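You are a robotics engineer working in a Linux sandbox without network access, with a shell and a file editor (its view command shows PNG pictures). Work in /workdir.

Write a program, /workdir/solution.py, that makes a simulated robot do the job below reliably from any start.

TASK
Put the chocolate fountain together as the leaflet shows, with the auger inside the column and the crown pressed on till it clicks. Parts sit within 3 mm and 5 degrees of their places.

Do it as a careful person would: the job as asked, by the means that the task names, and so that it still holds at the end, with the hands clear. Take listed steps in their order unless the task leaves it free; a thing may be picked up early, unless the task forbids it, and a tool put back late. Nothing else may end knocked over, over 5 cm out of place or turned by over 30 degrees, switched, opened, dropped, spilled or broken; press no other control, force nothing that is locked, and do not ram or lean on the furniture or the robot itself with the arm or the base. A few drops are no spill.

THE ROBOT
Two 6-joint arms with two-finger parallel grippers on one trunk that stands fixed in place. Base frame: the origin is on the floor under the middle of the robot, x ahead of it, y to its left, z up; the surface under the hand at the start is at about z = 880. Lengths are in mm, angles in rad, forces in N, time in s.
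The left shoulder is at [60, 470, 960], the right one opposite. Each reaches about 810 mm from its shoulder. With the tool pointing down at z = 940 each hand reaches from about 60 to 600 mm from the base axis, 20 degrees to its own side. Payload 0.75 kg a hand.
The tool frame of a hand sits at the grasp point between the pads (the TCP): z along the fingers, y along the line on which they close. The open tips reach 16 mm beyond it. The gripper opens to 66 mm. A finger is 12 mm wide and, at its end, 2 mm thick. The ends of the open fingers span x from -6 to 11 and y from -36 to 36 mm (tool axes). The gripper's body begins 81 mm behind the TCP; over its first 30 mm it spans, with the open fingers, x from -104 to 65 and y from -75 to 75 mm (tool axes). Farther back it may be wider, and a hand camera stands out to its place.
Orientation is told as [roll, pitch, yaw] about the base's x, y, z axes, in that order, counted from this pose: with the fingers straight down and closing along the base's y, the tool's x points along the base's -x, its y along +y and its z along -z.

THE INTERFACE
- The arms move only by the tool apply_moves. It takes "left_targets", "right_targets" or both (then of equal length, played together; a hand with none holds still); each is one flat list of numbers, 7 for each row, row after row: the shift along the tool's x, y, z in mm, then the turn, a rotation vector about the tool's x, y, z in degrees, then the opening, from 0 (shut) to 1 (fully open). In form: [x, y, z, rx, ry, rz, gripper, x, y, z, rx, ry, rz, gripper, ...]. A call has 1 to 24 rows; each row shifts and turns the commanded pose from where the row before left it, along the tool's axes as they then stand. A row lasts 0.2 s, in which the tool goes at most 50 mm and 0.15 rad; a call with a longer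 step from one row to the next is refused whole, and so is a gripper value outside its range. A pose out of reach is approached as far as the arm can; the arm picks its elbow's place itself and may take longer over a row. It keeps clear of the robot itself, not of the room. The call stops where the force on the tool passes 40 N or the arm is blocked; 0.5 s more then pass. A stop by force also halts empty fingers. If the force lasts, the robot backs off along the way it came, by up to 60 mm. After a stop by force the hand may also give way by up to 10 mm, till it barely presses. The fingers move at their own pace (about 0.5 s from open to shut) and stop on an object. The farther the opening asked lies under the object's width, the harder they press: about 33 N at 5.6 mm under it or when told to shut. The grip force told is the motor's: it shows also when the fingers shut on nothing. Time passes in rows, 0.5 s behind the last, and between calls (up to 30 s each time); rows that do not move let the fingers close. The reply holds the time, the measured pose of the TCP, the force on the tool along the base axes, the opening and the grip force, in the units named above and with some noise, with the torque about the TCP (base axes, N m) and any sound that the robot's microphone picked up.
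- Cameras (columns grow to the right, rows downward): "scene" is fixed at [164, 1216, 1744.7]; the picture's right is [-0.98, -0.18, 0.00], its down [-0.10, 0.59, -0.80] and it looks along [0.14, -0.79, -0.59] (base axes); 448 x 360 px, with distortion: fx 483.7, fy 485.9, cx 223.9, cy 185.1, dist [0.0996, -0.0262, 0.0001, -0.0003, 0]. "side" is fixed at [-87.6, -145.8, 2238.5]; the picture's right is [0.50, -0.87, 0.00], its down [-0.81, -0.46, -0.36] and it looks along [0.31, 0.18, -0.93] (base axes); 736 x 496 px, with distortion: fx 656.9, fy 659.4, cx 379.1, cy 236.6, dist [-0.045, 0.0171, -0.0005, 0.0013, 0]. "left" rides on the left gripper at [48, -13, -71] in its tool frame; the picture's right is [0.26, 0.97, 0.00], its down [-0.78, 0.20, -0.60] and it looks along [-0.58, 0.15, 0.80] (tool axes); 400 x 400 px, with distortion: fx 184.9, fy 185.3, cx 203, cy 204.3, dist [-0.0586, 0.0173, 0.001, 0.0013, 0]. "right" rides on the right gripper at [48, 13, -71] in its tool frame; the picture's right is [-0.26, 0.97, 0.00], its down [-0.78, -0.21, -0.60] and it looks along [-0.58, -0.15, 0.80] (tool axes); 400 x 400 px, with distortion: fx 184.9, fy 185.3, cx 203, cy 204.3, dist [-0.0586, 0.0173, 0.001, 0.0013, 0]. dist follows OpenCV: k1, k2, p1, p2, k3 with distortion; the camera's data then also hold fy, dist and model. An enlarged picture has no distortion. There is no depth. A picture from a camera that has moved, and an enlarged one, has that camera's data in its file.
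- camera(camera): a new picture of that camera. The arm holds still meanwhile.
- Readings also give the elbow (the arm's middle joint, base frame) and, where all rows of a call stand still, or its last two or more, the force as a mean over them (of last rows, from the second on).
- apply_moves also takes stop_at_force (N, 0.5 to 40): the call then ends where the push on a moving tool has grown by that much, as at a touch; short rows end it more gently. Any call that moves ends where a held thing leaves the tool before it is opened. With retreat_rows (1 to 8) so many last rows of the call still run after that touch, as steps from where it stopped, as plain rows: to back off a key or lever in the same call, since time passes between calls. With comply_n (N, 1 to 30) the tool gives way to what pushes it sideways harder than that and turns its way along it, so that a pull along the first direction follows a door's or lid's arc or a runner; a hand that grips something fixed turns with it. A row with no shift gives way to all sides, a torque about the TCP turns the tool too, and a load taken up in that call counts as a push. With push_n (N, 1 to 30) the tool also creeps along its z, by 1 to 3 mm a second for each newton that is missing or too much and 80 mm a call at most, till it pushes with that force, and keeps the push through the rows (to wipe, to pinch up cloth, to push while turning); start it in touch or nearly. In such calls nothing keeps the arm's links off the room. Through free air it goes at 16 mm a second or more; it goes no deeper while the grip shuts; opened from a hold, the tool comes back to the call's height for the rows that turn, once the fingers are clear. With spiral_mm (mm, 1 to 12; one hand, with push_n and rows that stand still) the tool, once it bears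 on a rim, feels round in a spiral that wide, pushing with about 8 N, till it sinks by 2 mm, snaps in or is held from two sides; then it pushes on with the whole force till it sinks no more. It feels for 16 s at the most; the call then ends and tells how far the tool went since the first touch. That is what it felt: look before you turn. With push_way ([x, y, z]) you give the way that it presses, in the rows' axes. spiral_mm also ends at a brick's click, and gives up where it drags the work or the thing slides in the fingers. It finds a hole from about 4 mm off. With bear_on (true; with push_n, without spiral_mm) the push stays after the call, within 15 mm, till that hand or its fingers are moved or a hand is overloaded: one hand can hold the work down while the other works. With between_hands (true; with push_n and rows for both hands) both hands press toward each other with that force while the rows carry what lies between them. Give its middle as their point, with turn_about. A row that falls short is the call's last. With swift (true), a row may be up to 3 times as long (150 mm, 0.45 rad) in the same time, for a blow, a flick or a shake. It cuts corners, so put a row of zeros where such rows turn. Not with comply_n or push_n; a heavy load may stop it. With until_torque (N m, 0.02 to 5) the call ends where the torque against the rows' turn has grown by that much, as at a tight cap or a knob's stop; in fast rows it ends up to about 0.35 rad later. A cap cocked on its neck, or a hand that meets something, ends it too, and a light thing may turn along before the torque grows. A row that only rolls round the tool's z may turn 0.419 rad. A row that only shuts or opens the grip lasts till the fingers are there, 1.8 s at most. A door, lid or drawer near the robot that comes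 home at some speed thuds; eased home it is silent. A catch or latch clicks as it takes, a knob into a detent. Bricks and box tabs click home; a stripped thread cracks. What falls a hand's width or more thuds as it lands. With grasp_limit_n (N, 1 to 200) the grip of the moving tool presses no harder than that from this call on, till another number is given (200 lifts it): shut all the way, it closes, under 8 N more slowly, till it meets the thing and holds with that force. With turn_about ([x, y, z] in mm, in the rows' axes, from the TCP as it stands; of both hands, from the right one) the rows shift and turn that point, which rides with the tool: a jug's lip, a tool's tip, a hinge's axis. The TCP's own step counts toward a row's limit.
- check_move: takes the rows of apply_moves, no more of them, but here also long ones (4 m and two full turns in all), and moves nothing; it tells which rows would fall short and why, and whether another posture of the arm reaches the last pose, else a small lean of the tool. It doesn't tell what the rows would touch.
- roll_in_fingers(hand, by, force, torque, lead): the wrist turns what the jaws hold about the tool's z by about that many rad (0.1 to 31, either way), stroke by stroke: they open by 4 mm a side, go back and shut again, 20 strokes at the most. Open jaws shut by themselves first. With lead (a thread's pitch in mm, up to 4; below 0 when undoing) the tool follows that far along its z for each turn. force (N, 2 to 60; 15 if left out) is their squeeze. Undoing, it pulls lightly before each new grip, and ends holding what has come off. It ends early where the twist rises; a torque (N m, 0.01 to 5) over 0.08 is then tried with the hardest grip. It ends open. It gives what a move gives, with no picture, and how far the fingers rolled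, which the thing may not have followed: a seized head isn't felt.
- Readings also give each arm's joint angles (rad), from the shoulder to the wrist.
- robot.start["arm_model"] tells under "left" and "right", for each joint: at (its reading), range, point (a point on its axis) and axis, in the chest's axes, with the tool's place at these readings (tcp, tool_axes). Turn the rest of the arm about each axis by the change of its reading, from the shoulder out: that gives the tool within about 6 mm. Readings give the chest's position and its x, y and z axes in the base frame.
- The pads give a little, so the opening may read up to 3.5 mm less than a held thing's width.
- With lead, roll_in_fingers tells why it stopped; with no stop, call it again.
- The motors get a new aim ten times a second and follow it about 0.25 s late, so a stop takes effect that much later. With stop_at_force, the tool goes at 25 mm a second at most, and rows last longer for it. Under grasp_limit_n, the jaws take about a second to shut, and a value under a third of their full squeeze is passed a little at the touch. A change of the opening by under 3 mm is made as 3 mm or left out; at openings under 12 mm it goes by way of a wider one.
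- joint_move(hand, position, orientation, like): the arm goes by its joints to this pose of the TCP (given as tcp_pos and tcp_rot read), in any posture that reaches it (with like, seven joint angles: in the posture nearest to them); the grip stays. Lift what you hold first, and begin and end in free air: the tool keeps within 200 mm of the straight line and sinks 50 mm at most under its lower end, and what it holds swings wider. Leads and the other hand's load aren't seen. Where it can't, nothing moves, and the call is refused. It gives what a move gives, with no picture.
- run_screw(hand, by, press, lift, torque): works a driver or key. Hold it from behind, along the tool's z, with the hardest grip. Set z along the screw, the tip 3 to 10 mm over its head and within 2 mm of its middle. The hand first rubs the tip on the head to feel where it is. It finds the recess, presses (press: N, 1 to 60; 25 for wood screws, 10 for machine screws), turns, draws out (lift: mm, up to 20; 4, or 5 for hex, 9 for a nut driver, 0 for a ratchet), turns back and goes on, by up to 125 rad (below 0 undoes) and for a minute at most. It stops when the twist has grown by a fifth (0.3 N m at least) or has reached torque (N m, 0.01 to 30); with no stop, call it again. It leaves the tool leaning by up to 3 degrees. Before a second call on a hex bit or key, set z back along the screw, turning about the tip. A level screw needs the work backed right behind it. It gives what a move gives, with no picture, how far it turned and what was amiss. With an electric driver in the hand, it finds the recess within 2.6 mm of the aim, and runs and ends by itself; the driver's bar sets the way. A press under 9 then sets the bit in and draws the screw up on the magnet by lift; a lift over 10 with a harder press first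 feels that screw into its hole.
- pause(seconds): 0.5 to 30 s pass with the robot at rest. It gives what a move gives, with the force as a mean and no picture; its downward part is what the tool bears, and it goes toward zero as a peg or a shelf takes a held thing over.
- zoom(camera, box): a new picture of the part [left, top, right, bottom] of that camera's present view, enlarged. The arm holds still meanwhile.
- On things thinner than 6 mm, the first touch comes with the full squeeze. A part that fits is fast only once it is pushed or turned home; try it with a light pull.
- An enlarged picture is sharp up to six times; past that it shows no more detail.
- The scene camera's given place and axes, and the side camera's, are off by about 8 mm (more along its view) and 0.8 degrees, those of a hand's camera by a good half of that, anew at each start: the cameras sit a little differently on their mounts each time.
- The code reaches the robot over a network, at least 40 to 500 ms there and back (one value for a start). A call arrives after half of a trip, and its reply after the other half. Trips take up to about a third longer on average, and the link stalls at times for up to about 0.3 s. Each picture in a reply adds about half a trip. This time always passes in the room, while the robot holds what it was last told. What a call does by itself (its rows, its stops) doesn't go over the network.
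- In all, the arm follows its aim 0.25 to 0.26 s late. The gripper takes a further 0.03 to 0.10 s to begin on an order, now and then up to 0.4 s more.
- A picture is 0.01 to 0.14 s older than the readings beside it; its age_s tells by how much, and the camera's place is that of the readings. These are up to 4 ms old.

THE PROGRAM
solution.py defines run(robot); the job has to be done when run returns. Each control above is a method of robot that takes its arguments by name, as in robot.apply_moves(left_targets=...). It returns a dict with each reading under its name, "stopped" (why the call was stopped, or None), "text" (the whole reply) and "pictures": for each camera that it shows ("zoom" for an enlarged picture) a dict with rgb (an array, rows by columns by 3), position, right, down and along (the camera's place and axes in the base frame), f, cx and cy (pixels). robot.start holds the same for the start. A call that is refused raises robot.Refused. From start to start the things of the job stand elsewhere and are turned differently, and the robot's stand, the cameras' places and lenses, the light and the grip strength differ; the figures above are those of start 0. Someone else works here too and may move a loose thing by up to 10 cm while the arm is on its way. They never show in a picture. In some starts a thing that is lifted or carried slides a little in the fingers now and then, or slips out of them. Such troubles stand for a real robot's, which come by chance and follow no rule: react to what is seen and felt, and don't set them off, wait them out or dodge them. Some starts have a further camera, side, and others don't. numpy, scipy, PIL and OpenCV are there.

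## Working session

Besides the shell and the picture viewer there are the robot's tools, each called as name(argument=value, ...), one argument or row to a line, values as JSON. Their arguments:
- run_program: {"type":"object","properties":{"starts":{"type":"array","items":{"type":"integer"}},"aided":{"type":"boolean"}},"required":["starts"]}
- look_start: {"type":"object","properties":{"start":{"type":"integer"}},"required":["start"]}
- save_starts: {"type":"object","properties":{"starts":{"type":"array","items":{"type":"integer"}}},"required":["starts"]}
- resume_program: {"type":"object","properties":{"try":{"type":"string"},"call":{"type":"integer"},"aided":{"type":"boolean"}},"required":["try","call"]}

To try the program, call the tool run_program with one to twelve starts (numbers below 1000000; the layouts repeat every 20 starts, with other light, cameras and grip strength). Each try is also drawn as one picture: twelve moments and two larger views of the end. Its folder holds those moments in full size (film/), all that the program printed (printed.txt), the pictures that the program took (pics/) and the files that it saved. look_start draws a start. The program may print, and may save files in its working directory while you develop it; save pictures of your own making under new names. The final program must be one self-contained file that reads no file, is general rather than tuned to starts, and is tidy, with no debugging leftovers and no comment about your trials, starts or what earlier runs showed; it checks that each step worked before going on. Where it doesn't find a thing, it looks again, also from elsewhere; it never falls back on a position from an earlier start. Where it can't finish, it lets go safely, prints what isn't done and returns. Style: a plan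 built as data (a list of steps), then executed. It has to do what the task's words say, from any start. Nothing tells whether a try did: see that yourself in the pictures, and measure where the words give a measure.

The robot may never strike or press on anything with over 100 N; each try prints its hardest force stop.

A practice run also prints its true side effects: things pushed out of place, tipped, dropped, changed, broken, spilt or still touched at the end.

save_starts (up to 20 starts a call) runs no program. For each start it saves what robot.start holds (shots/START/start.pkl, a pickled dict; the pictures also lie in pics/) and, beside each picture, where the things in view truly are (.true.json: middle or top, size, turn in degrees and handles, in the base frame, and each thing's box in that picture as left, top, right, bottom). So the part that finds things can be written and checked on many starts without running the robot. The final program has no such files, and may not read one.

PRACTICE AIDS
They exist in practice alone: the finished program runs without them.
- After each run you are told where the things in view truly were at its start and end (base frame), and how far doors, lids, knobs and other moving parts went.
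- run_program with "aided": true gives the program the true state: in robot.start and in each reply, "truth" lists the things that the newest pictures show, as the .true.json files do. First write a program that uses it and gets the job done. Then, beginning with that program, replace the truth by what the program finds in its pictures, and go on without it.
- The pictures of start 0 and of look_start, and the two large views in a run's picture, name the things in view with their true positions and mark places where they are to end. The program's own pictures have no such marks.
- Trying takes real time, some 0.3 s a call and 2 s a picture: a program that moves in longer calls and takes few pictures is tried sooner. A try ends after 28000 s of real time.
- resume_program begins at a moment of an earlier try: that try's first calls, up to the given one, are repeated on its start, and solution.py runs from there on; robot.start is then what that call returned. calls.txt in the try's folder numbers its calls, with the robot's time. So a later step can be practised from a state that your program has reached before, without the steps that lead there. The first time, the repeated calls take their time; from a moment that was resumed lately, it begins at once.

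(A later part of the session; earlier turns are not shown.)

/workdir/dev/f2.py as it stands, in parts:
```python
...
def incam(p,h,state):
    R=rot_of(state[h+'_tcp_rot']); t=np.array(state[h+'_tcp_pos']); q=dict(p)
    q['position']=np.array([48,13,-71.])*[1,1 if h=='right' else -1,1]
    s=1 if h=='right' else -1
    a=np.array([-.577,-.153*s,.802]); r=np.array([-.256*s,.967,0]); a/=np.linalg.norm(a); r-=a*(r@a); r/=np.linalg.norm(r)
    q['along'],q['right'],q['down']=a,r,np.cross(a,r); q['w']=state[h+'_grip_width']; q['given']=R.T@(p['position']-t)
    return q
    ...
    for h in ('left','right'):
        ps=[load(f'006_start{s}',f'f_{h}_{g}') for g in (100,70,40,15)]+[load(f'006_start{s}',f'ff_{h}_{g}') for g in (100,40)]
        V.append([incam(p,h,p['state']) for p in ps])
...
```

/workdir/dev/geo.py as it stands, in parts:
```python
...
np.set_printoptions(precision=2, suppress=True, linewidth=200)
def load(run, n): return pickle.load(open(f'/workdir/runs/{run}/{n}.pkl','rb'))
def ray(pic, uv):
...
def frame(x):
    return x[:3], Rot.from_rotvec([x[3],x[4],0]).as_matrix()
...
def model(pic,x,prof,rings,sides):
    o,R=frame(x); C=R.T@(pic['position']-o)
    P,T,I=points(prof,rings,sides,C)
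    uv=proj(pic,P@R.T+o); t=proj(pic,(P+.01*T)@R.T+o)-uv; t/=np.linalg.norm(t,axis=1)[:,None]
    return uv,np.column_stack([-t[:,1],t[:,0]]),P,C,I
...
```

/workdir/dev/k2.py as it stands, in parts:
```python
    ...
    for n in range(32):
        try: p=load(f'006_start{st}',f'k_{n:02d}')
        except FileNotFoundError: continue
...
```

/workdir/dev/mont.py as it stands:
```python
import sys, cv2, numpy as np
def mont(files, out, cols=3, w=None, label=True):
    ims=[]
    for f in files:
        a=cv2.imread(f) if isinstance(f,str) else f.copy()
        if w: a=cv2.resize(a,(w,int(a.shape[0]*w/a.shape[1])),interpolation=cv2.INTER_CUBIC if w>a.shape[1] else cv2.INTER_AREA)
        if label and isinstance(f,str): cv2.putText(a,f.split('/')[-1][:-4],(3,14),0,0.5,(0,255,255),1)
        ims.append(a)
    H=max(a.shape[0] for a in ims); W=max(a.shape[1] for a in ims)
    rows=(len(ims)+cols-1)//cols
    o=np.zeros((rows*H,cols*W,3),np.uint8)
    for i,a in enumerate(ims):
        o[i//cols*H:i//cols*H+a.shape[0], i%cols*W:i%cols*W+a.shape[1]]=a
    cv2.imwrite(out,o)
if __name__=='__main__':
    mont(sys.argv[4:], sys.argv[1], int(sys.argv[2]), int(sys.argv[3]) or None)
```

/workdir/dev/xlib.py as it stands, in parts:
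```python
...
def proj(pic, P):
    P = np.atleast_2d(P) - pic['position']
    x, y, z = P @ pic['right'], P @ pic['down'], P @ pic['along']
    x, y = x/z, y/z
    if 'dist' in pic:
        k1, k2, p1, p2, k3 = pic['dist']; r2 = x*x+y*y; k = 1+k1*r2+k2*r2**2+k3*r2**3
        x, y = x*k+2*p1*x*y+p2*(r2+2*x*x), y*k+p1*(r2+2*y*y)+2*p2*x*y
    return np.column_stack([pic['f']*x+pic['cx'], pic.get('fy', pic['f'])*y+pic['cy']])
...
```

```bash
cd /workdir/dev; cat > f3.py <<'E'
from geo import *
V=pickle.load(open('f2.pkl','rb'))
par=dict(xa=6,ya=0.5,xk=20,yk=14,xb=-3.7,zt=16.5,xr=-17,yr=0,yb=0,xa2=6)
def segs(p): return [((p['xa'],p['ya'],p['zt']),(p['xk'],p['yk'],-25),.05,.62,24),((p['xa2'],p['yb'],p['zt']),(p['xb'],p['yb'],p['zt']),.2,.8,6),((p['xb'],p['yb'],p['zt']),(p['xr'],p['yr'],-50),.05,.85,30)]
def cam(p,c):
    R=Rot.from_rotvec(c[3:]).as_matrix(); return {**p,'position':p['position']+c[:3],'right':R@p['right'],'down':R@p['down'],'along':R@p['along']}
def mod(p,c,par):
    q=cam(p,c); U=[];N=[];I=[]
    for sg in (1,-1):
        for i,(a,b,s0,s1,n) in enumerate(segs(par)):
            a=(np.array(a)+[0,p['w']/2,0])*[1,sg,1]; b=(np.array(b)+[0,p['w']/2,0])*[1,sg,1]
            P=a+np.linspace(s0,s1,n)[:,None]*(b-a); u=proj(q,P); t=proj(q,P+.001*(b-a))-u; t/=np.linalg.norm(t,axis=1)[:,None]
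            U.append(u); N.append(sg*np.column_stack([-t[:,1],t[:,0]])*(-1 if i==0 else 1)); I+=[i+(3 if sg*p['position'][1]>0 else 0)]*n
    return np.vstack(U),np.vstack(N),np.array(I)
def edge(p,u,n,w):
    g=p.setdefault('lg',gaussian_filter(p['rgb'].astype(np.float32).mean(2),.7))
    s=np.arange(-w-1,w+1.01,.5); q=u[:,None]+s[None,:,None]*n[:,None]
    v=cv2.remap(g,q[...,0].astype(np.float32),q[...,1].astype(np.float32),cv2.INTER_CUBIC,borderMode=cv2.BORDER_REPLICATE)
    d=(v[:,2:]-v[:,:-2]); s=s[1:-1]; j=np.clip(np.abs(d).argmax(1),1,len(s)-2); i=np.arange(len(j)); sgn=np.sign(d[i,j]); d=np.abs(d)
    a,b,c=d[i,j-1],d[i,j],d[i,j+1]
    return s[j]+np.clip(.25*(a-c)/np.minimum(a-2*b+c,-1e-6),-.5,.5),(b>8),sgn
C=np.zeros((6,6)); free=list(par)
for it,w in enumerate((25,20,12,8,5,3,2,2)):
    obs=[]
    for k,v in enumerate(V):
        for p in v[:3]:
            u,n,I=mod(p,C[k],par); o,ok,sg=edge(p,u,n,w); ok&=(u>3).all(1)&(u<396).all(1)
            if p['w']<40: ok&=(I!=4)&(I!=3)
            obs.append((k,p,ok,(u+o[:,None]*n)[ok],n[ok],I[ok],sg[ok]))
    def res(z):
        q=dict(zip(free,z[36:])); c=z[:36].reshape(6,6)
        return np.concatenate([((mod(p,c[k],q)[0][ok]-e)*n).sum(1) for k,p,ok,e,n,I,_ in obs]+[(c/[4,4,4,.007,.007,.007]).ravel()*.5,[(q['zt']-16.3)*3,(q['xa']-6)*3]])
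    r=least_squares(res,np.r_[C.ravel(),[par[k] for k in free]],loss='cauchy',f_scale=max(.4,w/5),x_scale='jac',max_nfev=20)
    C=r.x[:36].reshape(6,6); par=dict(zip(free,r.x[36:]))
e=res(r.x); I=np.concatenate([o[5] for o in obs]); S=np.concatenate([o[6] for o in obs]); e=e[:len(I)]
print({int(i):(int((I==i).sum()),round(float(np.median(abs(e[I==i]))),2),round(float(S[I==i].mean()),1)) for i in np.unique(I)})
print({k:round(float(v),2) for k,v in par.items()}); print(np.c_[C[:,:3],np.degrees(C[:,3:])])
ims=[]
for k,j in ((0,0),(1,1),(2,2),(3,0),(4,1),(5,2)):
    p=V[k][j]; im=(255*(p['rgb'][:,:,::-1]/255.)**.5).astype(np.uint8).copy()
    for u in mod(p,C[k],par)[0]: cv2.circle(im,tuple(int(a*16) for a in u),14,(0,255,0),-1,cv2.LINE_AA,4)
    ims.append(im)
mont(ims,'m.png',3)
pickle.dump((C,par),open('f3.pkl','wb'))
E
time python f3.py
```

```text
{0: (378, 0.1, 1.0), 2: (435, 0.12, 1.0), 3: (237, 0.08, 1.0), 5: (434, 0.13, 0.9)}
{'xa': 6.01, 'ya': 2.85, 'xk': 14.37, 'yk': 20.87, 'xb': -4.85, 'zt': 16.3, 'xr': -28.72, 'yr': 6.84, 'yb': 0.13, 'xa2': -415046229007.45}
[[ 1.18 -4.81 -4.06 -0.16  0.12 -0.45]
 [ 0.   -1.04  1.95  0.09 -0.48  0.32]
 [-1.2  -3.4  -3.29 -0.51  0.11 -0.48]
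 [-3.82  0.38 -1.55 -0.29 -0.51  0.42]
 [-2.11  3.12  9.55  0.22  0.36 -0.28]
 [-9.86  1.18  6.39  0.13 -0.18  0.26]]
real	0m43.975s
user	0m44.334s
sys	0m0.202s
```

View /workdir/dev/m.png

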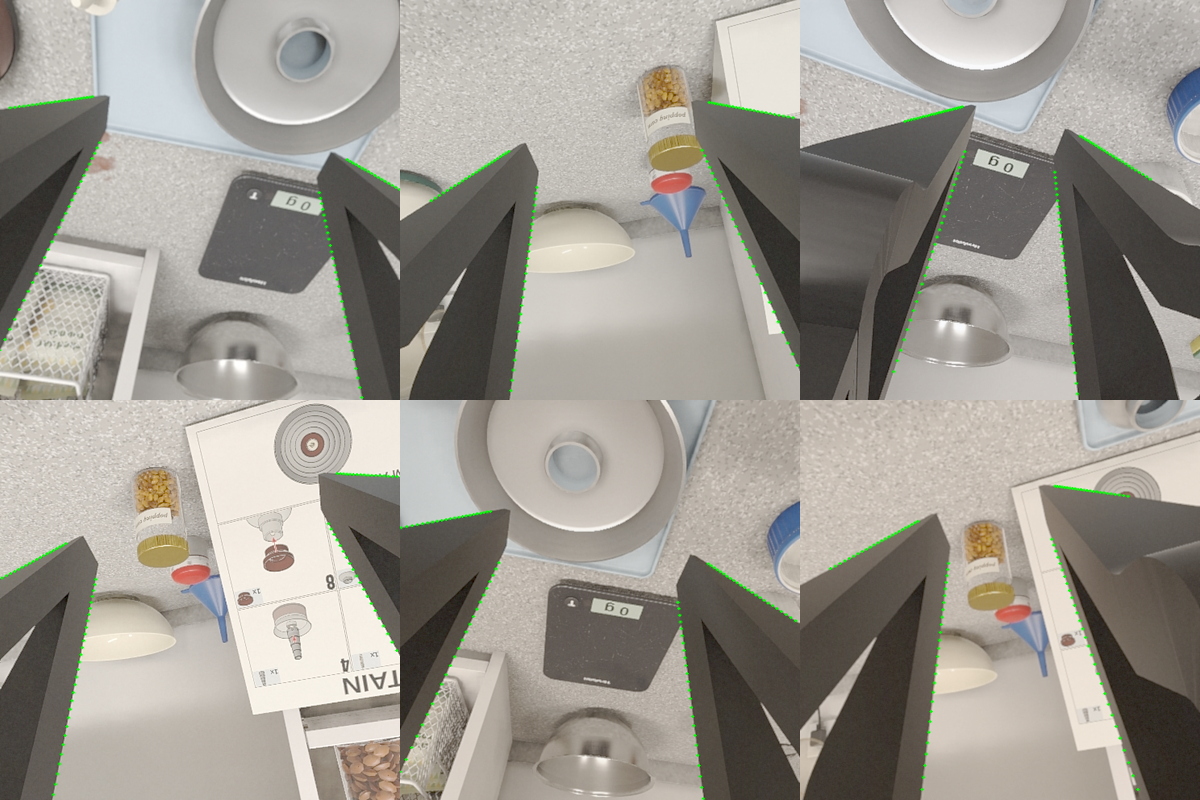

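```bash
cd /workdir/dev; sed -i "s/,yb=0,xa2=6)/,yb=0)/; s/p\['xa2'\]/p['xa']/; s/^par=dict(xa=6,ya=0.5,xk=20,yk=14,xb=-3.7,zt=16.5,xr=-17,yr=0/par=dict(xa=6,ya=2,xk=14.4,yk=20.5,xb=-4.5,zt=16.3,xr=-28.7,yr=6.5/" f3.py; python f3.py
```

```text
{0: (389, 0.1, 1.0), 1: (108, 0.1, 1.0), 2: (448, 0.12, 1.0), 3: (246, 0.09, 1.0), 4: (71, 0.16, 1.0), 5: (446, 0.13, 0.9)}
{'xa': 6.01, 'ya': 2.08, 'xk': 14.38, 'yk': 20.08, 'xb': -3.78, 'zt': 16.3, 'xr': -27.73, 'yr': 6.67, 'yb': -0.07}
[[ 1.52 -4.83 -5.89 -0.18  0.14 -0.44]
 [ 0.36 -1.02  0.15  0.12 -0.47  0.32]
 [-0.84 -3.41 -5.07 -0.53  0.11 -0.49]
 [-3.46  0.39 -3.33 -0.29 -0.51  0.43]
 [-1.74  3.11  7.73  0.2   0.37 -0.27]
 [-9.5   1.19  4.6   0.14 -0.17  0.25]]
```

```bash
cd /workdir/dev; python - <<'E'
from geo import *
ims=[cv2.rotate(load('005_start0',n)['rgb'][:,:,::-1].copy(),cv2.ROTATE_180) for n in ('auger_0','auger_1','auger_2','auger_3','column_0','column_1','column_2','column_3')]
mont(ims,'m.png',4,440)
E
head -c 900 ../runs/006_start3/calls.txt; cat ../runs/006_start3/pics/*zoom.json | head -c 700
```

```text
1 2.5 s apply_moves
2 5.0 s apply_moves
3 6.5 s apply_moves
4 6.8 s zoom
5 7.3 s camera
6 9.2 s apply_moves
7 9.5 s zoom
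8 11.3 s apply_moves
9 11.7 s zoom
10 12.2 s camera
11 14.2 s apply_moves
12 14.5 s zoom
13 16.5 s apply_moves
14 18.0 s apply_moves
15 18.4 s zoom
16 18.9 s camera
17 21.1 s apply_moves
18 21.4 s zoom
19 23.3 s apply_moves
20 23.6 s zoom
21 24.1 s camera
22 26.0 s apply_moves
23 26.3 s zoom
24 28.3 s apply_moves
25 30.0 s apply_moves
26 30.4 s zoom
27 31.8 s pause
28 33.5 s apply_moves
29 33.8 s zoom
30 35.3 s pause
31 37.4 s apply_moves
32 37.8 s zoom
33 39.2 s pause
34 42.3 s apply_moves
35 42.6 s zoom
36 44.2 s pause
37 47.3 s apply_moves
38 47.6 s zoom
39 49.1 s pause
40 51.5 s apply_moves
41 51.8 s zoom
42 53.3 s pause
43 54.4 s apply_moves
44 54.8 s zoom
45 56.3 s pause
46 57.4 s apply_moves
47 57.7 s zoom
48 59.2 s pause
49 62.7 s apply_moves
50 63.1 s zoom
51 {"position": [241.7, 387.9, 1191.8], "right": [-0.2525, 0.9659, -0.0564], "down": [0.6612, 0.2148, 0.7188], "along": [0.7064, 0.1443, -0.693], "f": 358.5, "cx": 206.7, "cy": 188.8, "age_s": 0.074}{"position": [241.7, 388.3, 1191.6], "right": [-0.2535, 0.9656, -0.0575], "down": [0.6616, 0.2164, 0.718], "along": [0.7057, 0.144, -0.6937], "f": 358.5, "cx": 206.7, "cy": 188.8, "age_s": 0.074}{"position": [241.6, 388.3, 1191.5], "right": [-0.2534, 0.9656, -0.0582], "down": [0.6621, 0.217, 0.7173], "along": [0.7052, 0.1432, -0.6944], "f": 358.5, "cx": 206.7, "cy": 188.8, "age_s": 0.076}{"position": [241.6, 388.7, 1191.2], "right": [-0.2538, 0.9654, -0.0595], "down": [0.6628, 0.2185, 0.7162], "alon
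```

View /workdir/dev/m.png

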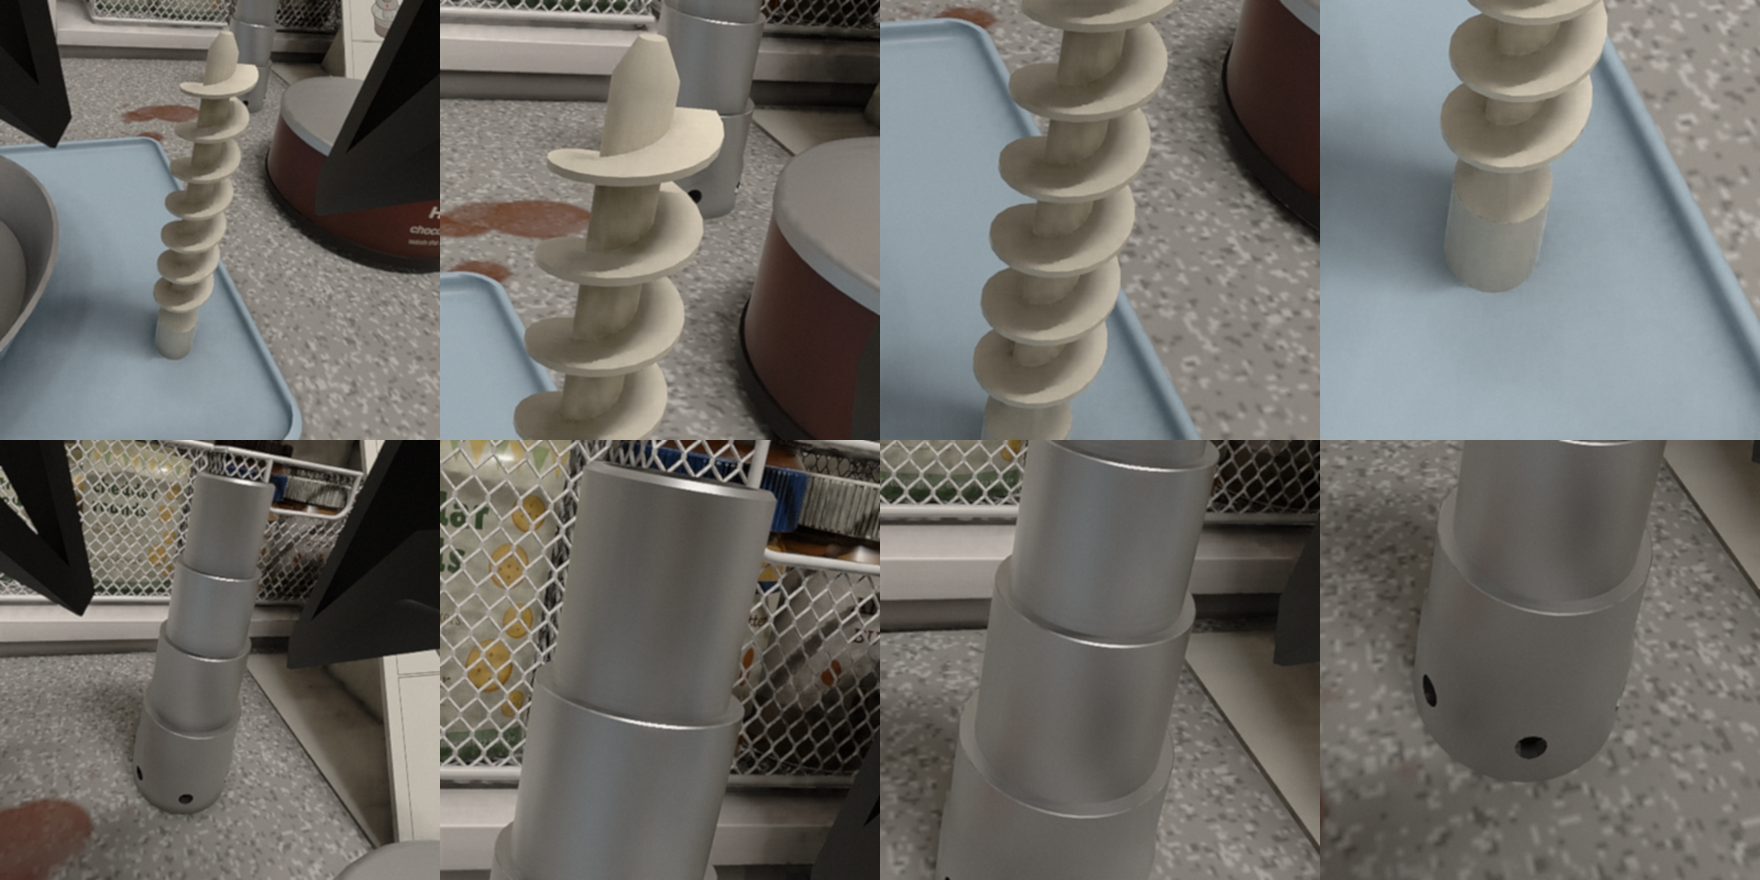

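```bash
df -h /workdir | tail -1; du -sh /workdir/runs; ls /workdir/runs/006_start3/pics | head -5; mkdir -p /workdir/dev/src; cd /workdir/dev/src
cat > a_geometry.py <<'E'
"""Puts the chocolate fountain together with both arms.

The hand cameras match edge models of the parts. One Kalman filter keeps the poses of the parts together with the
errors of the arms and cameras, so every picture also calibrates the robot. Lengths are in mm, angles in rad.
"""
import heapq
import itertools
from collections import namedtuple

import cv2
import numpy as np
from numpy.linalg import inv, norm, solve

DEG = np.pi / 180
UP = np.array([0., 0., 1.])


class Trouble(Exception):
    """A step did not go as it should."""


# ---------------------------------------------------------------------------------------------------------- geometry

def pose(R=np.eye(3), p=(0, 0, 0)):
    T = np.zeros(np.broadcast_shapes(np.shape(R)[:-2], np.shape(p)[:-1]) + (4, 4))
    T[..., :3, :3], T[..., :3, 3], T[..., 3, 3] = R, p, 1
    return T


def shift(x=0., y=0., z=0.):
    return pose(p=(x, y, z))


def spin(axis, angle):
    """Rotations about one coordinate axis."""
    i, j = (axis + 1) % 3, (axis + 2) % 3
    R = np.zeros(np.shape(angle) + (3, 3))
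    R[..., axis, axis] = 1
    R[..., i, i] = R[..., j, j] = np.cos(angle)
    R[..., j, i], R[..., i, j] = np.sin(angle), -np.sin(angle)
    return R


def turn(vector):
    return cv2.Rodrigues(np.array(vector, float))[0]


def nudge(d):
    """The motion made of the rotation vector d[:3] and the shift d[3:]."""
    return pose(turn(d[:3]), d[3:])


def gap(A, B):
    """The nudge, in the axes of A, that leads from A to B."""
    D = inv(A) @ B
    return np.r_[cv2.Rodrigues(D[:3, :3].copy())[0].ravel(), D[:3, 3]]


def adjoint(T):
    R, (x, y, z) = T[:3, :3], T[:3, 3]
    A = np.zeros((6, 6))
    A[:3, :3] = A[3:, 3:] = R
    A[3:, :3] = np.array([[0, -z, y], [z, 0, -x], [-y, x, 0]]) @ R
    return A


def carry(T, points):
    return points @ np.swapaxes(T[..., :3, :3], -1, -2) + T[..., None, :3, 3]


def heading(yaw, dip):
    """Tool axes for fingers that point along a bearing, dip below the level, and close on a level line."""
    return spin(2, yaw) @ spin(1, np.pi / 2 + np.asarray(dip))


def righted(T, axis):
    """The pose T, turned the shortest way so that its z lies along the axis."""
    normal = np.cross(T[:3, 2], axis)
    angle = np.arctan2(norm(normal), T[:3, 2] @ axis)
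    return pose(turn(normal * angle / max(norm(normal), 1e-9)) @ T[:3, :3], T[:3, 3])


def lean(A, B=np.eye(4)):
    return np.arccos(np.clip(A[:3, 2] @ B[:3, 2], -1, 1))


def between(A, B, pace, ease=False):
    """Poses on the straight way from A to B, at most pace mm or pace / 250 rad apart."""
    d = gap(A, B)
    count = int(max(norm(d[3:]), 250 * norm(d[:3])) / pace * (1.5 if ease else 1)) + 1
    shares = np.arange(1, count + 1) / count
    if ease:
        shares = shares ** 2 * (3 - 2 * shares)
    return A @ np.array([nudge(d * share) for share in shares])


def spread(tilt, twist, side, height):
    """Standard deviations of a pose; tilt and twist are given in degrees."""
    return np.array([tilt * DEG, tilt * DEG, twist * DEG, side, side, height])


E
cat > b_shapes.py <<'E'
# ------------------------------------------------------------------------------------------------------------ shapes

class Round:
    """A turned part. Its profile lists (radius, height, edges): 'o' marks a ring that shows as an edge, '|' a side
    up to the next point that shows in outline. Its bulk lists upright cylinders (radius, bottom, top) that hold it."""

    def __init__(self, profile, bulk):
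        self.profile = np.array([point[:2] for point in profile], float)
        self.bulk = np.array(bulk, float)
        self.radius, self.height = self.profile.max(0)
        self.middle = UP * self.height / 2
        self.sides = [i for i, point in enumerate(profile) if '|' in point[2]]
        self.curves = [self.coil(r, z, 0, 1, int(14 + .8 * r)) for r, z, edges in profile if 'o' in edges]
        self.hull = np.vstack([self.coil(r, z, 0, 1, 10)[0] for r, *ends in bulk for z in ends])

    @staticmethod
    def coil(radius, start, pitch, turns, count):
        t = (np.arange(count) + .5) / count * turns
        c, s = np.cos(2 * np.pi * t), np.sin(2 * np.pi * t)
        return (np.column_stack([radius * c, radius * s, start + pitch * t]),
                np.column_stack([-s, c, np.full(count, pitch / (2 * np.pi * radius))]))

    def outline(self, eye):
        """Points and directions of the edges that are seen from the eye."""
        curves = list(self.curves)
        for i in self.sides:
            (r0, z0), (r1, z1) = self.profile[i:i + 2]
            slope, count = (r1 - r0) / (z1 - z0), int(3 + abs(z1 - z0) / 2.5)
            grazing = (r0 + slope * (eye[2] - z0)) / max(np.hypot(*eye[:2]), 1e-6)
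            z = z0 + (z1 - z0) * (np.arange(count) + 1) / (count + 1)
            for side in (1, -1) if abs(grazing) < .95 else ():
                angle = np.arctan2(eye[1], eye[0]) + side * np.arccos(grazing)
                out = np.array([np.cos(angle), np.sin(angle), 0])
                curves.append((np.outer(r0 + slope * (z - z0), out) + np.outer(z, UP),
                               np.tile(slope * out + UP, (count, 1))))
        points, ways = (np.vstack(part) for part in zip(*curves))
        seen = ~self.hides(points, eye)
        return points[seen], ways[seen]

    def hides(self, points, eye):
        """Which of the points lie behind this part: where their rays cut one of its cones."""
        (r0, z0), (r1, z1) = self.profile[:-1].T, self.profile[1:].T + [[0], [1e-3]]
        length = norm(eye - points, axis=1)[:, None]
        (x, y, z), (u, v, w) = points.T[..., None], ((eye - points) / length).T[..., None]
        slope = (r1 - r0) / (z1 - z0)
        r = r0 + slope * (z - z0)
        a, b = u * u + v * v - (slope * w) ** 2, x * u + y * v - r * slope * w
        root = np.sqrt(np.maximum(b * b - a * (x * x + y * y - r * r), 0))
        t = (np.array([root, -root]) - b) / np.where(a == 0, 1e-12, a)
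        share = (z + t * w - z0) / (z1 - z0)
        return ((t > .3) & (t < length) & (share > 0) & (share < 1) & (root > .3)).any((0, 2))


class Screw(Round):
    """A turned core with a flight round it."""

    def __init__(self, profile, bulk, radius, start, pitch, turns, thickness):
        super().__init__(profile, bulk)
        self.radius, self.flight = radius, (start, pitch, turns)
        self.curves += [self.coil(radius, start + side * thickness / 2, pitch, turns, 170) for side in (1, -1)]

    def hides(self, points, eye):
        start, pitch, turns = self.flight
        ray = eye - points
        a, b = (ray[:, :2] ** 2).sum(1), (ray[:, :2] * points[:, :2]).sum(1)
        c = (points[:, :2] ** 2).sum(1) - self.radius ** 2
        root = np.sqrt(np.maximum(b * b - a * c, 0))
        near, far = (points + ray * np.maximum((side * root - b) / a, 0)[:, None] for side in (-1, 1))
        first, last = near[:, 0] + 1j * near[:, 1], far[:, 0] + 1j * far[:, 1]
        rounds = np.angle(first) / (2 * np.pi) + np.array([0 * a, np.angle(last * first.conj()) / (2 * np.pi)])
        sheet = np.floor((np.array([near[:, 2], far[:, 2]]) - start) / pitch - rounds)
        along = sheet.max(0) + rounds.mean(0)
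        return super().hides(points, eye) | (sheet[0] != sheet[1]) & (along > 0) & (along < turns)


class Fingers:
    """The two fingers at one opening, in the tool's frame."""
    EDGES = (((8.4, 2.9, 14), (13.5, 13.3, -10), 22), ((6.5, 0, 15.8), (.3, 0, 15.8), 10),
             ((-2.7, .3, 12.5), (-21.8, 5.7, -40.5), 28))
    BLOCKS = ([(8.3, 0, 15.8), (8.3, 2.1, 15.8), (-1.5, 0, 15.8), (19, 25, -36), (19, 5, -36), (-20, 25, -36),
               (-30, 7, -62), (20, 7, -62)],
              [(x, y, z) for x, z in ((20, -38), (31, -50), (33, -60), (-30, -62), (-20, -38)) for y in (7, 52)])
    middle, radius = np.zeros(3), 33.

    def __init__(self, opening):
        def both(points):
            return [(np.array(points) + [0, opening / 2, 0]) * [1, side, 1] for side in (1, -1)]
        lines = [line for a, b, count in self.EDGES for line in both(np.linspace(a, b, count))]
        self.edges = np.vstack(lines), np.vstack([np.gradient(line, axis=0) for line in lines])
        self.blocks = [block for corners in self.BLOCKS for block in both(corners)]
        self.hull = self.edges[0]

    def outline(self, eye):
        return self.edges


def tier(rim, height, bore, shoulder):
    collar = bore + 3.2
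    dome = [(rim + (collar - rim) * out, shoulder * up, '') for out, up in ((.1, .27), (.3, .6), (.6, .87))]
    return Round([(rim, .3, 'o'), *dome, (collar, shoulder, 'o|'), (collar, height - 1, 'o'), (collar - 1, height, 'o'),
                  (bore, height, 'o'), (bore, shoulder - 2.4, 'o'), (rim - 2, 0, '')],
                 [(rim, 0, .6 * shoulder), (.7 * rim + .3 * collar, 0, shoulder), (collar, 0, height)])


SHAPES = {
    'base': Round([(0, 0, ''), (80, 0, 'o'), (80, 8, 'o'), (78.5, 8, '|'), (78.5, 63.4, ''), (79.4, 63.4, 'o|'),
                   (79.4, 70, ''), (77.4, 72, 'o'), (20, 72, 'o|'), (20, 91, 'o'), (17, 94, 'o'), (4, 94, 'o|'),
                   (4, 110, 'o'), (2, 112, 'o'), (0, 112, '')], [(80, 0, 72), (20, 72, 112)]),
    'basin': Round([(20.6, .3, 'o'), (78.6, 0, ''), (91.5, 35, 'o'), (89.5, 36, 'o'), (76.6, 3, 'o'), (24.5, 3, 'o|'),
                    (24.5, 18.7, 'o'), (23, 21, 'o'), (20.6, 21, 'o'), (20.6, .3, '')], [(91.5, 0, 36)]),
    'auger': Screw([(0, 0, ''), (8.7, 0, 'o|'), (8.7, 20, 'o|'), (5, 27, '|'), (5, 146, '|'), (2, 152, 'o'),
                    (0, 152, '')], [(13, 0, 152)], 13, 28, 16, 7, 1.5),
    'column': Round([(25.1, 0, ''), (29, 0, 'o|'), (27.3, 51.5, 'o'), (23.7, 52, 'o|'), (23.7, 92.5, 'o'),
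                     (20.5, 93, 'o|'), (20.5, 130.5, 'o'), (17.3, 131, 'o|'), (17.3, 170.6, 'o'), (15.9, 172, 'o'),
                     (14.5, 172, 'o'), (14.5, 50, ''), (25.1, 0, '')], [(29, 0, 52), (24, 52, 131), (17.5, 131, 172)]),
    'large tier': tier(66, 36, 24.3, 21),
    'medium tier': tier(53, 34, 21.1, 19),
    'small tier': tier(41, 32, 17.9, 17),
    'crown': Round([(18, 0, ''), (21.3, 0, 'o|'), (21.3, 15, ''), (28, 20, 'o|'), (28, 28, 'o'), (26, 28, 'o'),
                    (14.5, 16, 'o'), (14.5, 12.5, 'o'), (18, 12.5, ''), (18, 0, '')], [(28, 0, 28)]),
}


E
cat > c_vision.py <<'E'
# ------------------------------------------------------------------------------------------------------------ vision

Match = namedtuple('Match', 'support count pose weight pull')


class View:
    """One picture without distortion. All poses here are in the camera's frame: right, down, along."""

    def __init__(self, picture):
        self.image = cv2.GaussianBlur(picture['rgb'].astype(np.float32), (0, 0), .7)
        self.f, self.centre = picture['f'], np.array([picture['cx'], picture['cy']])
        self.size = np.array(self.image.shape[1::-1])
        self.covered = np.zeros(self.image.shape[:2], np.uint8)
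        self.bodies, self.balls = [], np.zeros((0, 4))
        self.grain = None

    def project(self, points):
        return self.f * points[..., :2] / np.maximum(points[..., 2:], 3) + self.centre

    def cover(self, blocks):
        for corners in blocks:
            outline = cv2.convexHull(np.int32(self.project(corners)))
            cv2.fillConvexPoly(self.covered, outline, 1)
            cv2.polylines(self.covered, [outline], True, 1, int(6 + self.f / 60))

    def shows(self, pixels):
        at = np.clip(np.int32(pixels), 0, self.size - 1)
        return ((pixels > 3) & (pixels < self.size - 4)).all(-1) & (self.covered[at[..., 1], at[..., 0]] == 0)

    def slopes(self, T, points):
        """How the pixels of the points move with a nudge of T."""
        seen = carry(T, points)
        rays = self.f / seen[:, 2, None, None] * (T[:2, :3] - (seen[:, :2] / seen[:, 2:])[..., None] * T[2, :3])
        return np.concatenate([np.cross(points[:, None], rays), rays], 2)

    def expect(self, shape, T):
        """Pixels, normals and slopes of the shape's edges, as far as no other thing stands before them."""
        points, ways = shape.outline(inv(T)[:3, 3])
        seen = carry(T, points)
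        along = np.clip(seen @ self.balls[:, :3].T / (seen ** 2).sum(1)[:, None], 0, 1)
        miss = norm(along[..., None] * seen[:, None] - self.balls[:, :3], axis=2)
        clear = (seen[:, 2] > 15) & (miss > self.balls[:, 3]).all(1)
        for other, back in self.bodies:
            clear &= ~other.hides(carry(back, seen), back[:3, 3])
        slopes = self.slopes(T, points[clear])
        ways = np.einsum('nij,nj->ni', slopes[..., 3:], ways[clear])
        normals = ways[:, ::-1] * [-1, 1] / (norm(ways, axis=1)[:, None] + 1e-9)
        return self.project(seen[clear]), normals, np.einsum('ni,nij->nj', normals, slopes)

    def edges(self, pixels, normals, reach):
        """How far along each normal the likeliest edge lies, and whether there is one."""
        steps = np.arange(-reach - 1, reach + 1.1, .5)
        taps = normals[:, ::-1] * [-1, 1] * np.linspace(-3, 3, 4)[:, None, None]
        grid = (pixels + taps)[:, :, None] + steps[:, None] * normals[:, None]
        lines = cv2.remap(self.image, np.float32(grid.reshape(-1, len(steps), 2)), None, cv2.INTER_LINEAR,
                          borderMode=cv2.BORDER_REPLICATE).reshape(4, -1, len(steps), 3).mean(0)
        rise = norm(lines[:, 2:] - lines[:, :-2], axis=2)
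        before, here, after, steps = rise[:, :-2], rise[:, 1:-1], rise[:, 2:], steps[2:-2]
        merit = np.sqrt(np.minimum(here, 40)) * np.exp(-(steps / reach) ** 2)
        merit *= (here > before) & (here >= after) & (here > 2.5)
        best = np.arange(len(merit)), merit.argmax(1)
        bend = np.minimum(before - 2 * here + after, -1e-6)[best]
        return steps[best[1]] + np.clip(.25 * (before - after)[best] / bend, -.5, .5), merit[best] > 0

    def refine(self, shape, T, prior, S, reaches=(5, 3, 2, 2)):
        """Pulls the pose T onto the edges, held by the prior pose with its covariance S."""
        firmness = inv(S)
        for reach in reaches:
            pixels, normals, slopes = self.expect(shape, T)
            shown = self.shows(pixels)
            if shown.sum() < 20:
                return None
            slopes = slopes[shown]
            offsets, found = self.edges(pixels[shown], normals[shown], reach)
            back, left = gap(T, prior), offsets
            for scale in (reach, reach / 2, reach / 4, reach / 4):
                weighted = slopes.T * (found / (1 + (left / scale) ** 2)) / 2
                weight = weighted @ slopes
                step = solve(weight + firmness, weighted @ offsets + firmness @ back)
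                left = offsets - slopes @ step
            T = T @ nudge(step)
        return Match(np.mean(found * np.exp(-(left / .8) ** 2)), len(left), T, weight, weighted @ left)

    def sweep(self, shape, T, S, reach, stride=2):
        """Slides the outline over the picture; gives the best agreement of edge directions and the pose there."""
        if self.grain is None:
            slope = cv2.Sobel(self.image, -1, 1, 0) / 8 + 1j * cv2.Sobel(self.image, -1, 0, 1) / 8
            square = (slope * slope).sum(2)
            real, imag, power = (cv2.GaussianBlur(a, (0, 0), 1.3)
                                 for a in (square.real, square.imag, (abs(slope) ** 2).sum(2)))
            self.grain = np.pad((real + 1j * imag) / (power + 6) * (self.covered == 0), 1).astype(np.complex64)
        pixels, normals, _ = self.expect(shape, T)
        if len(pixels) < 20:
            return 0, T
        few = slice(None, None, len(pixels) // 130 + 1)
        steps = np.arange(-int(reach), int(reach) + 1, stride)
        columns, rows = (np.clip(np.int32(pixels[few, i, None] + steps + 1.5), 0, self.size[i] + 1) for i in (0, 1))
        grain = self.grain[rows[:, :, None], columns[:, None]]
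        wanted = np.complex64((normals[few] @ [1, -1j]) ** 2)
        shown = np.count_nonzero(grain, axis=0)
        score = np.tensordot(wanted, grain, 1).real / np.sqrt(np.maximum(shown, 15) * max(shown.max(), len(wanted) / 2))
        row, column = np.unravel_index(score.argmax(), score.shape)
        slopes = self.slopes(T, shape.middle[None])[0]
        return score.max(), T @ nudge(S @ slopes.T @ solve(slopes @ S @ slopes.T, steps[[column, row]]))

    def match(self, shape, prior, S, draws=16):
        """The pose near the prior that fits the edges best."""
        slopes = self.slopes(prior, shape.middle[None])[0]
        doubt = np.sqrt(np.diag(slopes @ S @ slopes.T).max())
        starts = [prior]
        if draws:
            steady = S - S @ slopes.T @ solve(slopes @ S @ slopes.T, slopes @ S)
            offsets = np.random.default_rng(0).multivariate_normal(np.zeros(6), steady, draws, check_valid='ignore')
            reach = min(3 * doubt + 2, 90)
            swept = [self.sweep(shape, prior @ nudge(d), S, reach, 2 + (reach > 50)) for d in [np.zeros(6), *offsets]]
            starts += [T for _, T in sorted(swept, key=lambda result: -result[0])[:1 + draws // 5]]
        matches = [m for m in (self.refine(shape, T, prior, S) for T in starts) if m]

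        def merit(m):
            d = gap(prior, m.pose)
            return m.support - .003 * d @ solve(S, d)
        return max(matches, key=merit, default=None)


E
cat > ../t1.py <<'E'
import sys,time,pickle,glob
exec(''.join(open('/workdir/dev/src/'+n).read() for n in ('a_geometry.py','b_shapes.py','c_vision.py')))
from mont import mont
np.set_printoptions(precision=2, suppress=True, linewidth=200)
def load(run, n): return pickle.load(open(f'/workdir/runs/{run}/{n}.pkl','rb'))
def campose(p): return pose(np.column_stack([p['right'],p['down'],p['along']]),p['position'])
def overlay(v,shape,T,k=1):
    im=np.clip(v.image[:,:,::-1],0,255).astype(np.uint8); im=cv2.resize(im,None,fx=k,fy=k,interpolation=cv2.INTER_CUBIC)
    px,n,_=v.expect(shape,T); s=v.shows(px); px,n=px[s],n[s]
    if len(px):
        o,f=v.edges(px,n,2)
        for p,g in zip(px,f&(abs(o)<.8)): cv2.circle(im,tuple(int(a) for a in ((p+.5)*k-.5)*16),12,(0,255,0) if g else (0,0,255),-1,cv2.LINE_AA,4)
    return cv2.rotate(im,cv2.ROTATE_180)
def mount(h):
    s=1 if h=='right' else -1
    a=np.array([-.577,-.153*s,.802]); r=np.array([-.256*s,.967,0]); a/=norm(a); r-=a*(r@a); r/=norm(r)
    return pose(np.column_stack([r,np.cross(a,r),a]),(48,13*s,-71))
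if __name__=='__main__':
    ims=[]
    for s in (0,3,9):
        for h in ('left','right'):
            for g in (100,70):
                p=load(f'006_start{s}',f'f_{h}_{g}'); v=View(p); M=mount(h); F=Fingers(p['state'][h+'_grip_width'])
                L=adjoint(M); S=L@np.diag(np.array([.5*DEG]*3+[4.5]*3)**2)@L.T
                t=time.time(); m=v.match(F,inv(M),S,24); E=inv(m.pose)
                print(s,h,g,'%.2f'%m.support,m.count,E[:3,3]-M[:3,3],M[:3,:3]@gap(M,E)[:3]/DEG,'%.2fs'%(time.time()-t))
    for s in (3,9):
        for n in range(32):
            p=load(f'006_start{s}',f'k_{n:02d}'); name,tg=p['target']; name={'large':'large tier'}.get(name,name); h=p['hand']
            v=View(p); C=campose(p); B=shift(tg[0],tg[1],880 if name=='base' else 885); T=inv(C)@B
            v.cover([carry(inv(mount(h)),b) for b in Fingers(66).blocks])
            L=adjoint(inv(T)); S=L@np.diag(np.array([2.5*DEG]*3+[8]*3)**2)@L.T
            t=time.time(); m=v.match(SHAPES[name],T,S,16); E=C@m.pose
            print(s,n,name,'%.2f'%m.support,m.count,E[:3,3]-B[:3,3],gap(B,E)[:2]/DEG,'%.2fs'%(time.time()-t))
            if s==3: ims.append(overlay(v,SHAPES[name],m.pose))
    mont(ims[::3],'m.png',4,400)
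E
cd ..; python t1.py
```

```text
/dev/vda        252G  1.7G   80G   3% /
225M	/workdir/runs
000_left.json
000_left.png
000_right.json
000_right.png
000_scene.json
0 left 100 0.95 113 [ 4.14 -4.79 -6.41] [-0.14 -0.14 -0.41] 0.25s
0 left 70 0.96 120 [ 4.15 -4.73 -6.53] [-0.14 -0.1  -0.38] 0.14s
0 right 100 0.93 95 [ 2.65 -1.3  -0.68] [-0.03 -0.5   0.23] 0.08s
0 right 70 0.95 117 [ 2.79 -1.06 -0.72] [ 0.1  -0.55  0.28] 0.08s
3 left 100 0.95 111 [ 1.74 -3.19 -5.59] [-0.42 -0.16 -0.39] 0.08s
3 left 70 0.96 120 [ 1.96 -3.29 -6.07] [-0.43 -0.15 -0.4 ] 0.08s
3 right 100 0.95 102 [-1.15  0.42 -4.01] [-0.28 -0.6   0.44] 0.08s
3 right 70 0.97 120 [-0.9   0.46 -4.44] [-0.28 -0.62  0.43] 0.07s
9 left 100 0.95 82 [1.03 2.88 7.22] [ 0.1  -0.07 -0.31] 0.07s
9 left 70 0.99 109 [0.82 2.95 7.39] [ 0.12  0.02 -0.33] 0.09s
9 right 100 0.94 86 [-6.98  1.08  3.74] [ 0.06 -0.36  0.19] 0.08s
9 right 70 0.95 114 [-7.03  1.23  4.17] [ 0.18 -0.43  0.25] 0.08s
3 0 basin 0.67 390 [-3.81  3.15 -5.59] [0.09 0.81] 0.08s
3 1 basin 0.64 372 [-0.93  4.15 -7.77] [1.63 0.56] 0.08s
3 2 basin 0.63 388 [ 0.02 13.42 -5.4 ] [2.04 0.73] 0.08s
3 3 basin 0.73 294 [ 0.59  8.05 -8.12] [2.46 0.49] 0.07s
3 4 basin 0.71 362 [ 7.55 23.96 -2.25] [3.43 0.02] 0.08s
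3 5 basin 0.68 362 [ 9.65 24.93 -4.76] [ 3.25 -0.66] 0.09s
3 6 basin 0.67 363 [ 5.55 24.05 -6.73] [ 3.13 -0.39] 0.09s
3 7 basin 0.67 361 [12.48 24.67 -2.9 ] [ 3.21 -0.96] 0.11s
3 8 base 0.75 277 [-1.75  7.87 -6.47] [1.17 1.67] 0.09s
3 9 base 0.65 352 [ 3.09  6.16 -9.86] [2.   0.22] 0.10s
3 10 base 0.69 349 [ 5.99 12.6  -7.19] [1.94 0.31] 0.10s
3 11 base 0.75 277 [ 6.85  7.27 -9.64] [ 2.78 -0.27] 0.09s
3 12 base 0.70 338 [15.85 18.84 -6.77] [ 3.09 -0.45] 0.09s
3 13 base 0.66 367 [  1.95   7.32 -12.78] [ 2.14 -0.06] 0.10s
3 14 base 0.69 347 [-3.03  4.4  -9.28] [1.14 1.06] 0.09s
3 15 base 0.79 266 [ 10.08   8.62 -10.84] [ 2.84 -0.6 ] 0.09s
3 16 large tier 0.79 203 [-12.21  -8.48  -5.49] [0.11 4.4 ] 0.07s
3 17 large tier 0.54 178 [ -9.05 -14.05  -9.98] [-1.74  3.11] 0.08s
3 18 large tier 0.83 188 [-11.63 -17.72 -15.07] [-1.5   4.62] 0.08s
3 19 large tier 0.51 179 [ -2.85 -13.22 -16.58] [-0.58  1.84] 0.08s
3 20 large tier 0.83 173 [  5.32 -32.32 -18.41] [-2.68  2.9 ] 0.09s
3 21 large tier 0.85 185 [-18.67  -6.63 -19.76] [-0.77  3.82] 0.09s
3 22 large tier 0.85 177 [-13.18  -7.42 -11.13] [-0.14  4.21] 0.08s
3 23 large tier 0.80 169 [ -0.97 -13.76 -19.67] [-1.41  3.3 ] 0.20s
3 24 base 0.49 329 [-20.33 -18.53  -3.09] [-1.84  5.22] 0.10s
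3 25 base 0.49 350 [-14.94 -17.03 -10.96] [-1.97  4.24] 0.09s
3 26 base 0.47 347 [-20.74 -21.92  -7.73] [-3.32  4.85] 0.10s
3 27 base 0.63 289 [ -8.01 -16.49 -16.1 ] [-2.22  3.44] 0.09s
3 28 base 0.47 238 [ -5.85 -36.59 -13.5 ] [-4.27  1.83] 0.12s
3 29 base 0.56 362 [-23.52 -14.84 -18.78] [-1.97  4.28] 0.22s
3 30 base 0.68 346 [-19.79 -13.   -11.17] [-1.06  4.1 ] 0.12s
3 31 base 0.69 241 [ -2.28 -17.68 -18.81] [-2.26  3.09] 0.16s
9 0 basin 0.63 389 [2.15 8.72 7.69] [ 1.5  -0.63] 0.10s
9 1 basin 0.64 369 [-2.77  6.37  5.32] [-0.74  0.37] 0.12s
9 2 basin 0.48 387 [ 8.72 10.1   8.81] [ 0.79 -0.25] 0.10s
9 3 basin 0.70 302 [-6.59 -1.2   2.69] [-1.9   0.47] 0.09s
9 4 basin 0.68 358 [ 8.13  2.02 15.29] [-1.47 -2.66] 0.10s
9 5 basin 0.65 361 [-6.46  9.23  2.63] [-1.52  1.06] 0.11s
9 6 basin 0.60 377 [ 2.48 14.25  6.91] [ 0.96 -0.28] 0.11s
9 7 basin 0.69 299 [-5.69  1.07  2.33] [-2.37  0.74] 0.10s
9 8 base 0.72 307 [5.15 7.14 3.53] [ 1.35 -0.17] 0.10s
9 9 base 0.66 356 [1.29 6.55 1.11] [0.29 1.21] 0.10s
9 10 base 0.61 339 [9.83 6.85 7.65] [ 0.29 -3.2 ] 0.10s
9 11 base 0.73 276 [-7.4   1.49 -1.23] [-0.53  1.99] 0.09s
9 12 base 0.69 328 [4.19 1.53 7.21] [-1.44  0.1 ] 0.10s
9 13 base 0.65 367 [ 2.48  9.82 -1.05] [0.01 1.5 ] 0.12s
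9 14 base 0.63 354 [ 9.87 11.1   2.83] [ 1.16 -0.2 ] 0.10s
9 15 base 0.74 282 [-8.16  0.52 -1.84] [-0.9   2.66] 0.10s
9 16 large tier 0.76 203 [-7.46 -2.75  3.38] [0.65 0.09] 0.08s
9 17 large tier 0.82 179 [-7.08 -3.9   1.81] [-0.02 -0.54] 0.08s
9 18 large tier 0.79 192 [-11.41   0.92   0.37] [-0.05  0.32] 0.08s
9 19 large tier 0.80 177 [-7.22 -3.43 -0.07] [-0.35 -0.88] 0.08s
9 20 large tier 0.81 174 [-10.03  -5.73  -4.14] [-1.03  0.28] 0.09s
9 21 large tier 0.83 185 [-8.23 -1.47  2.04] [-0.1  -0.73] 0.09s
9 22 large tier 0.83 176 [-8.73 -1.24  3.54] [ 0.52 -0.13] 0.08s
9 23 large tier 0.81 171 [-4.21 -6.62 -0.87] [-0.58 -1.02] 0.08s
9 24 base 0.67 334 [-7.15 -1.64  2.13] [ 0.45 -0.08] 0.10s
9 25 base 0.55 351 [-5.39 -4.01  0.71] [-0.4  -0.53] 0.10s
9 26 base 0.62 343 [-8.54 -0.59  0.69] [-0.17  0.03] 0.10s
9 27 base 0.62 308 [-5.26 -2.72 -1.25] [-0.04 -0.58] 0.12s
9 28 base 0.64 289 [-6.16 -6.51 -4.23] [-0.96 -0.07] 0.10s
9 29 base 0.62 367 [-5.28 -0.43 -0.36] [ 0.06 -0.7 ] 0.12s
9 30 base 0.64 343 [-7.57  0.12  2.72] [ 0.47 -0.01] 0.10s
9 31 base 0.70 290 [-0.91 -5.52 -2.12] [-0.41 -0.82] 0.10s
```

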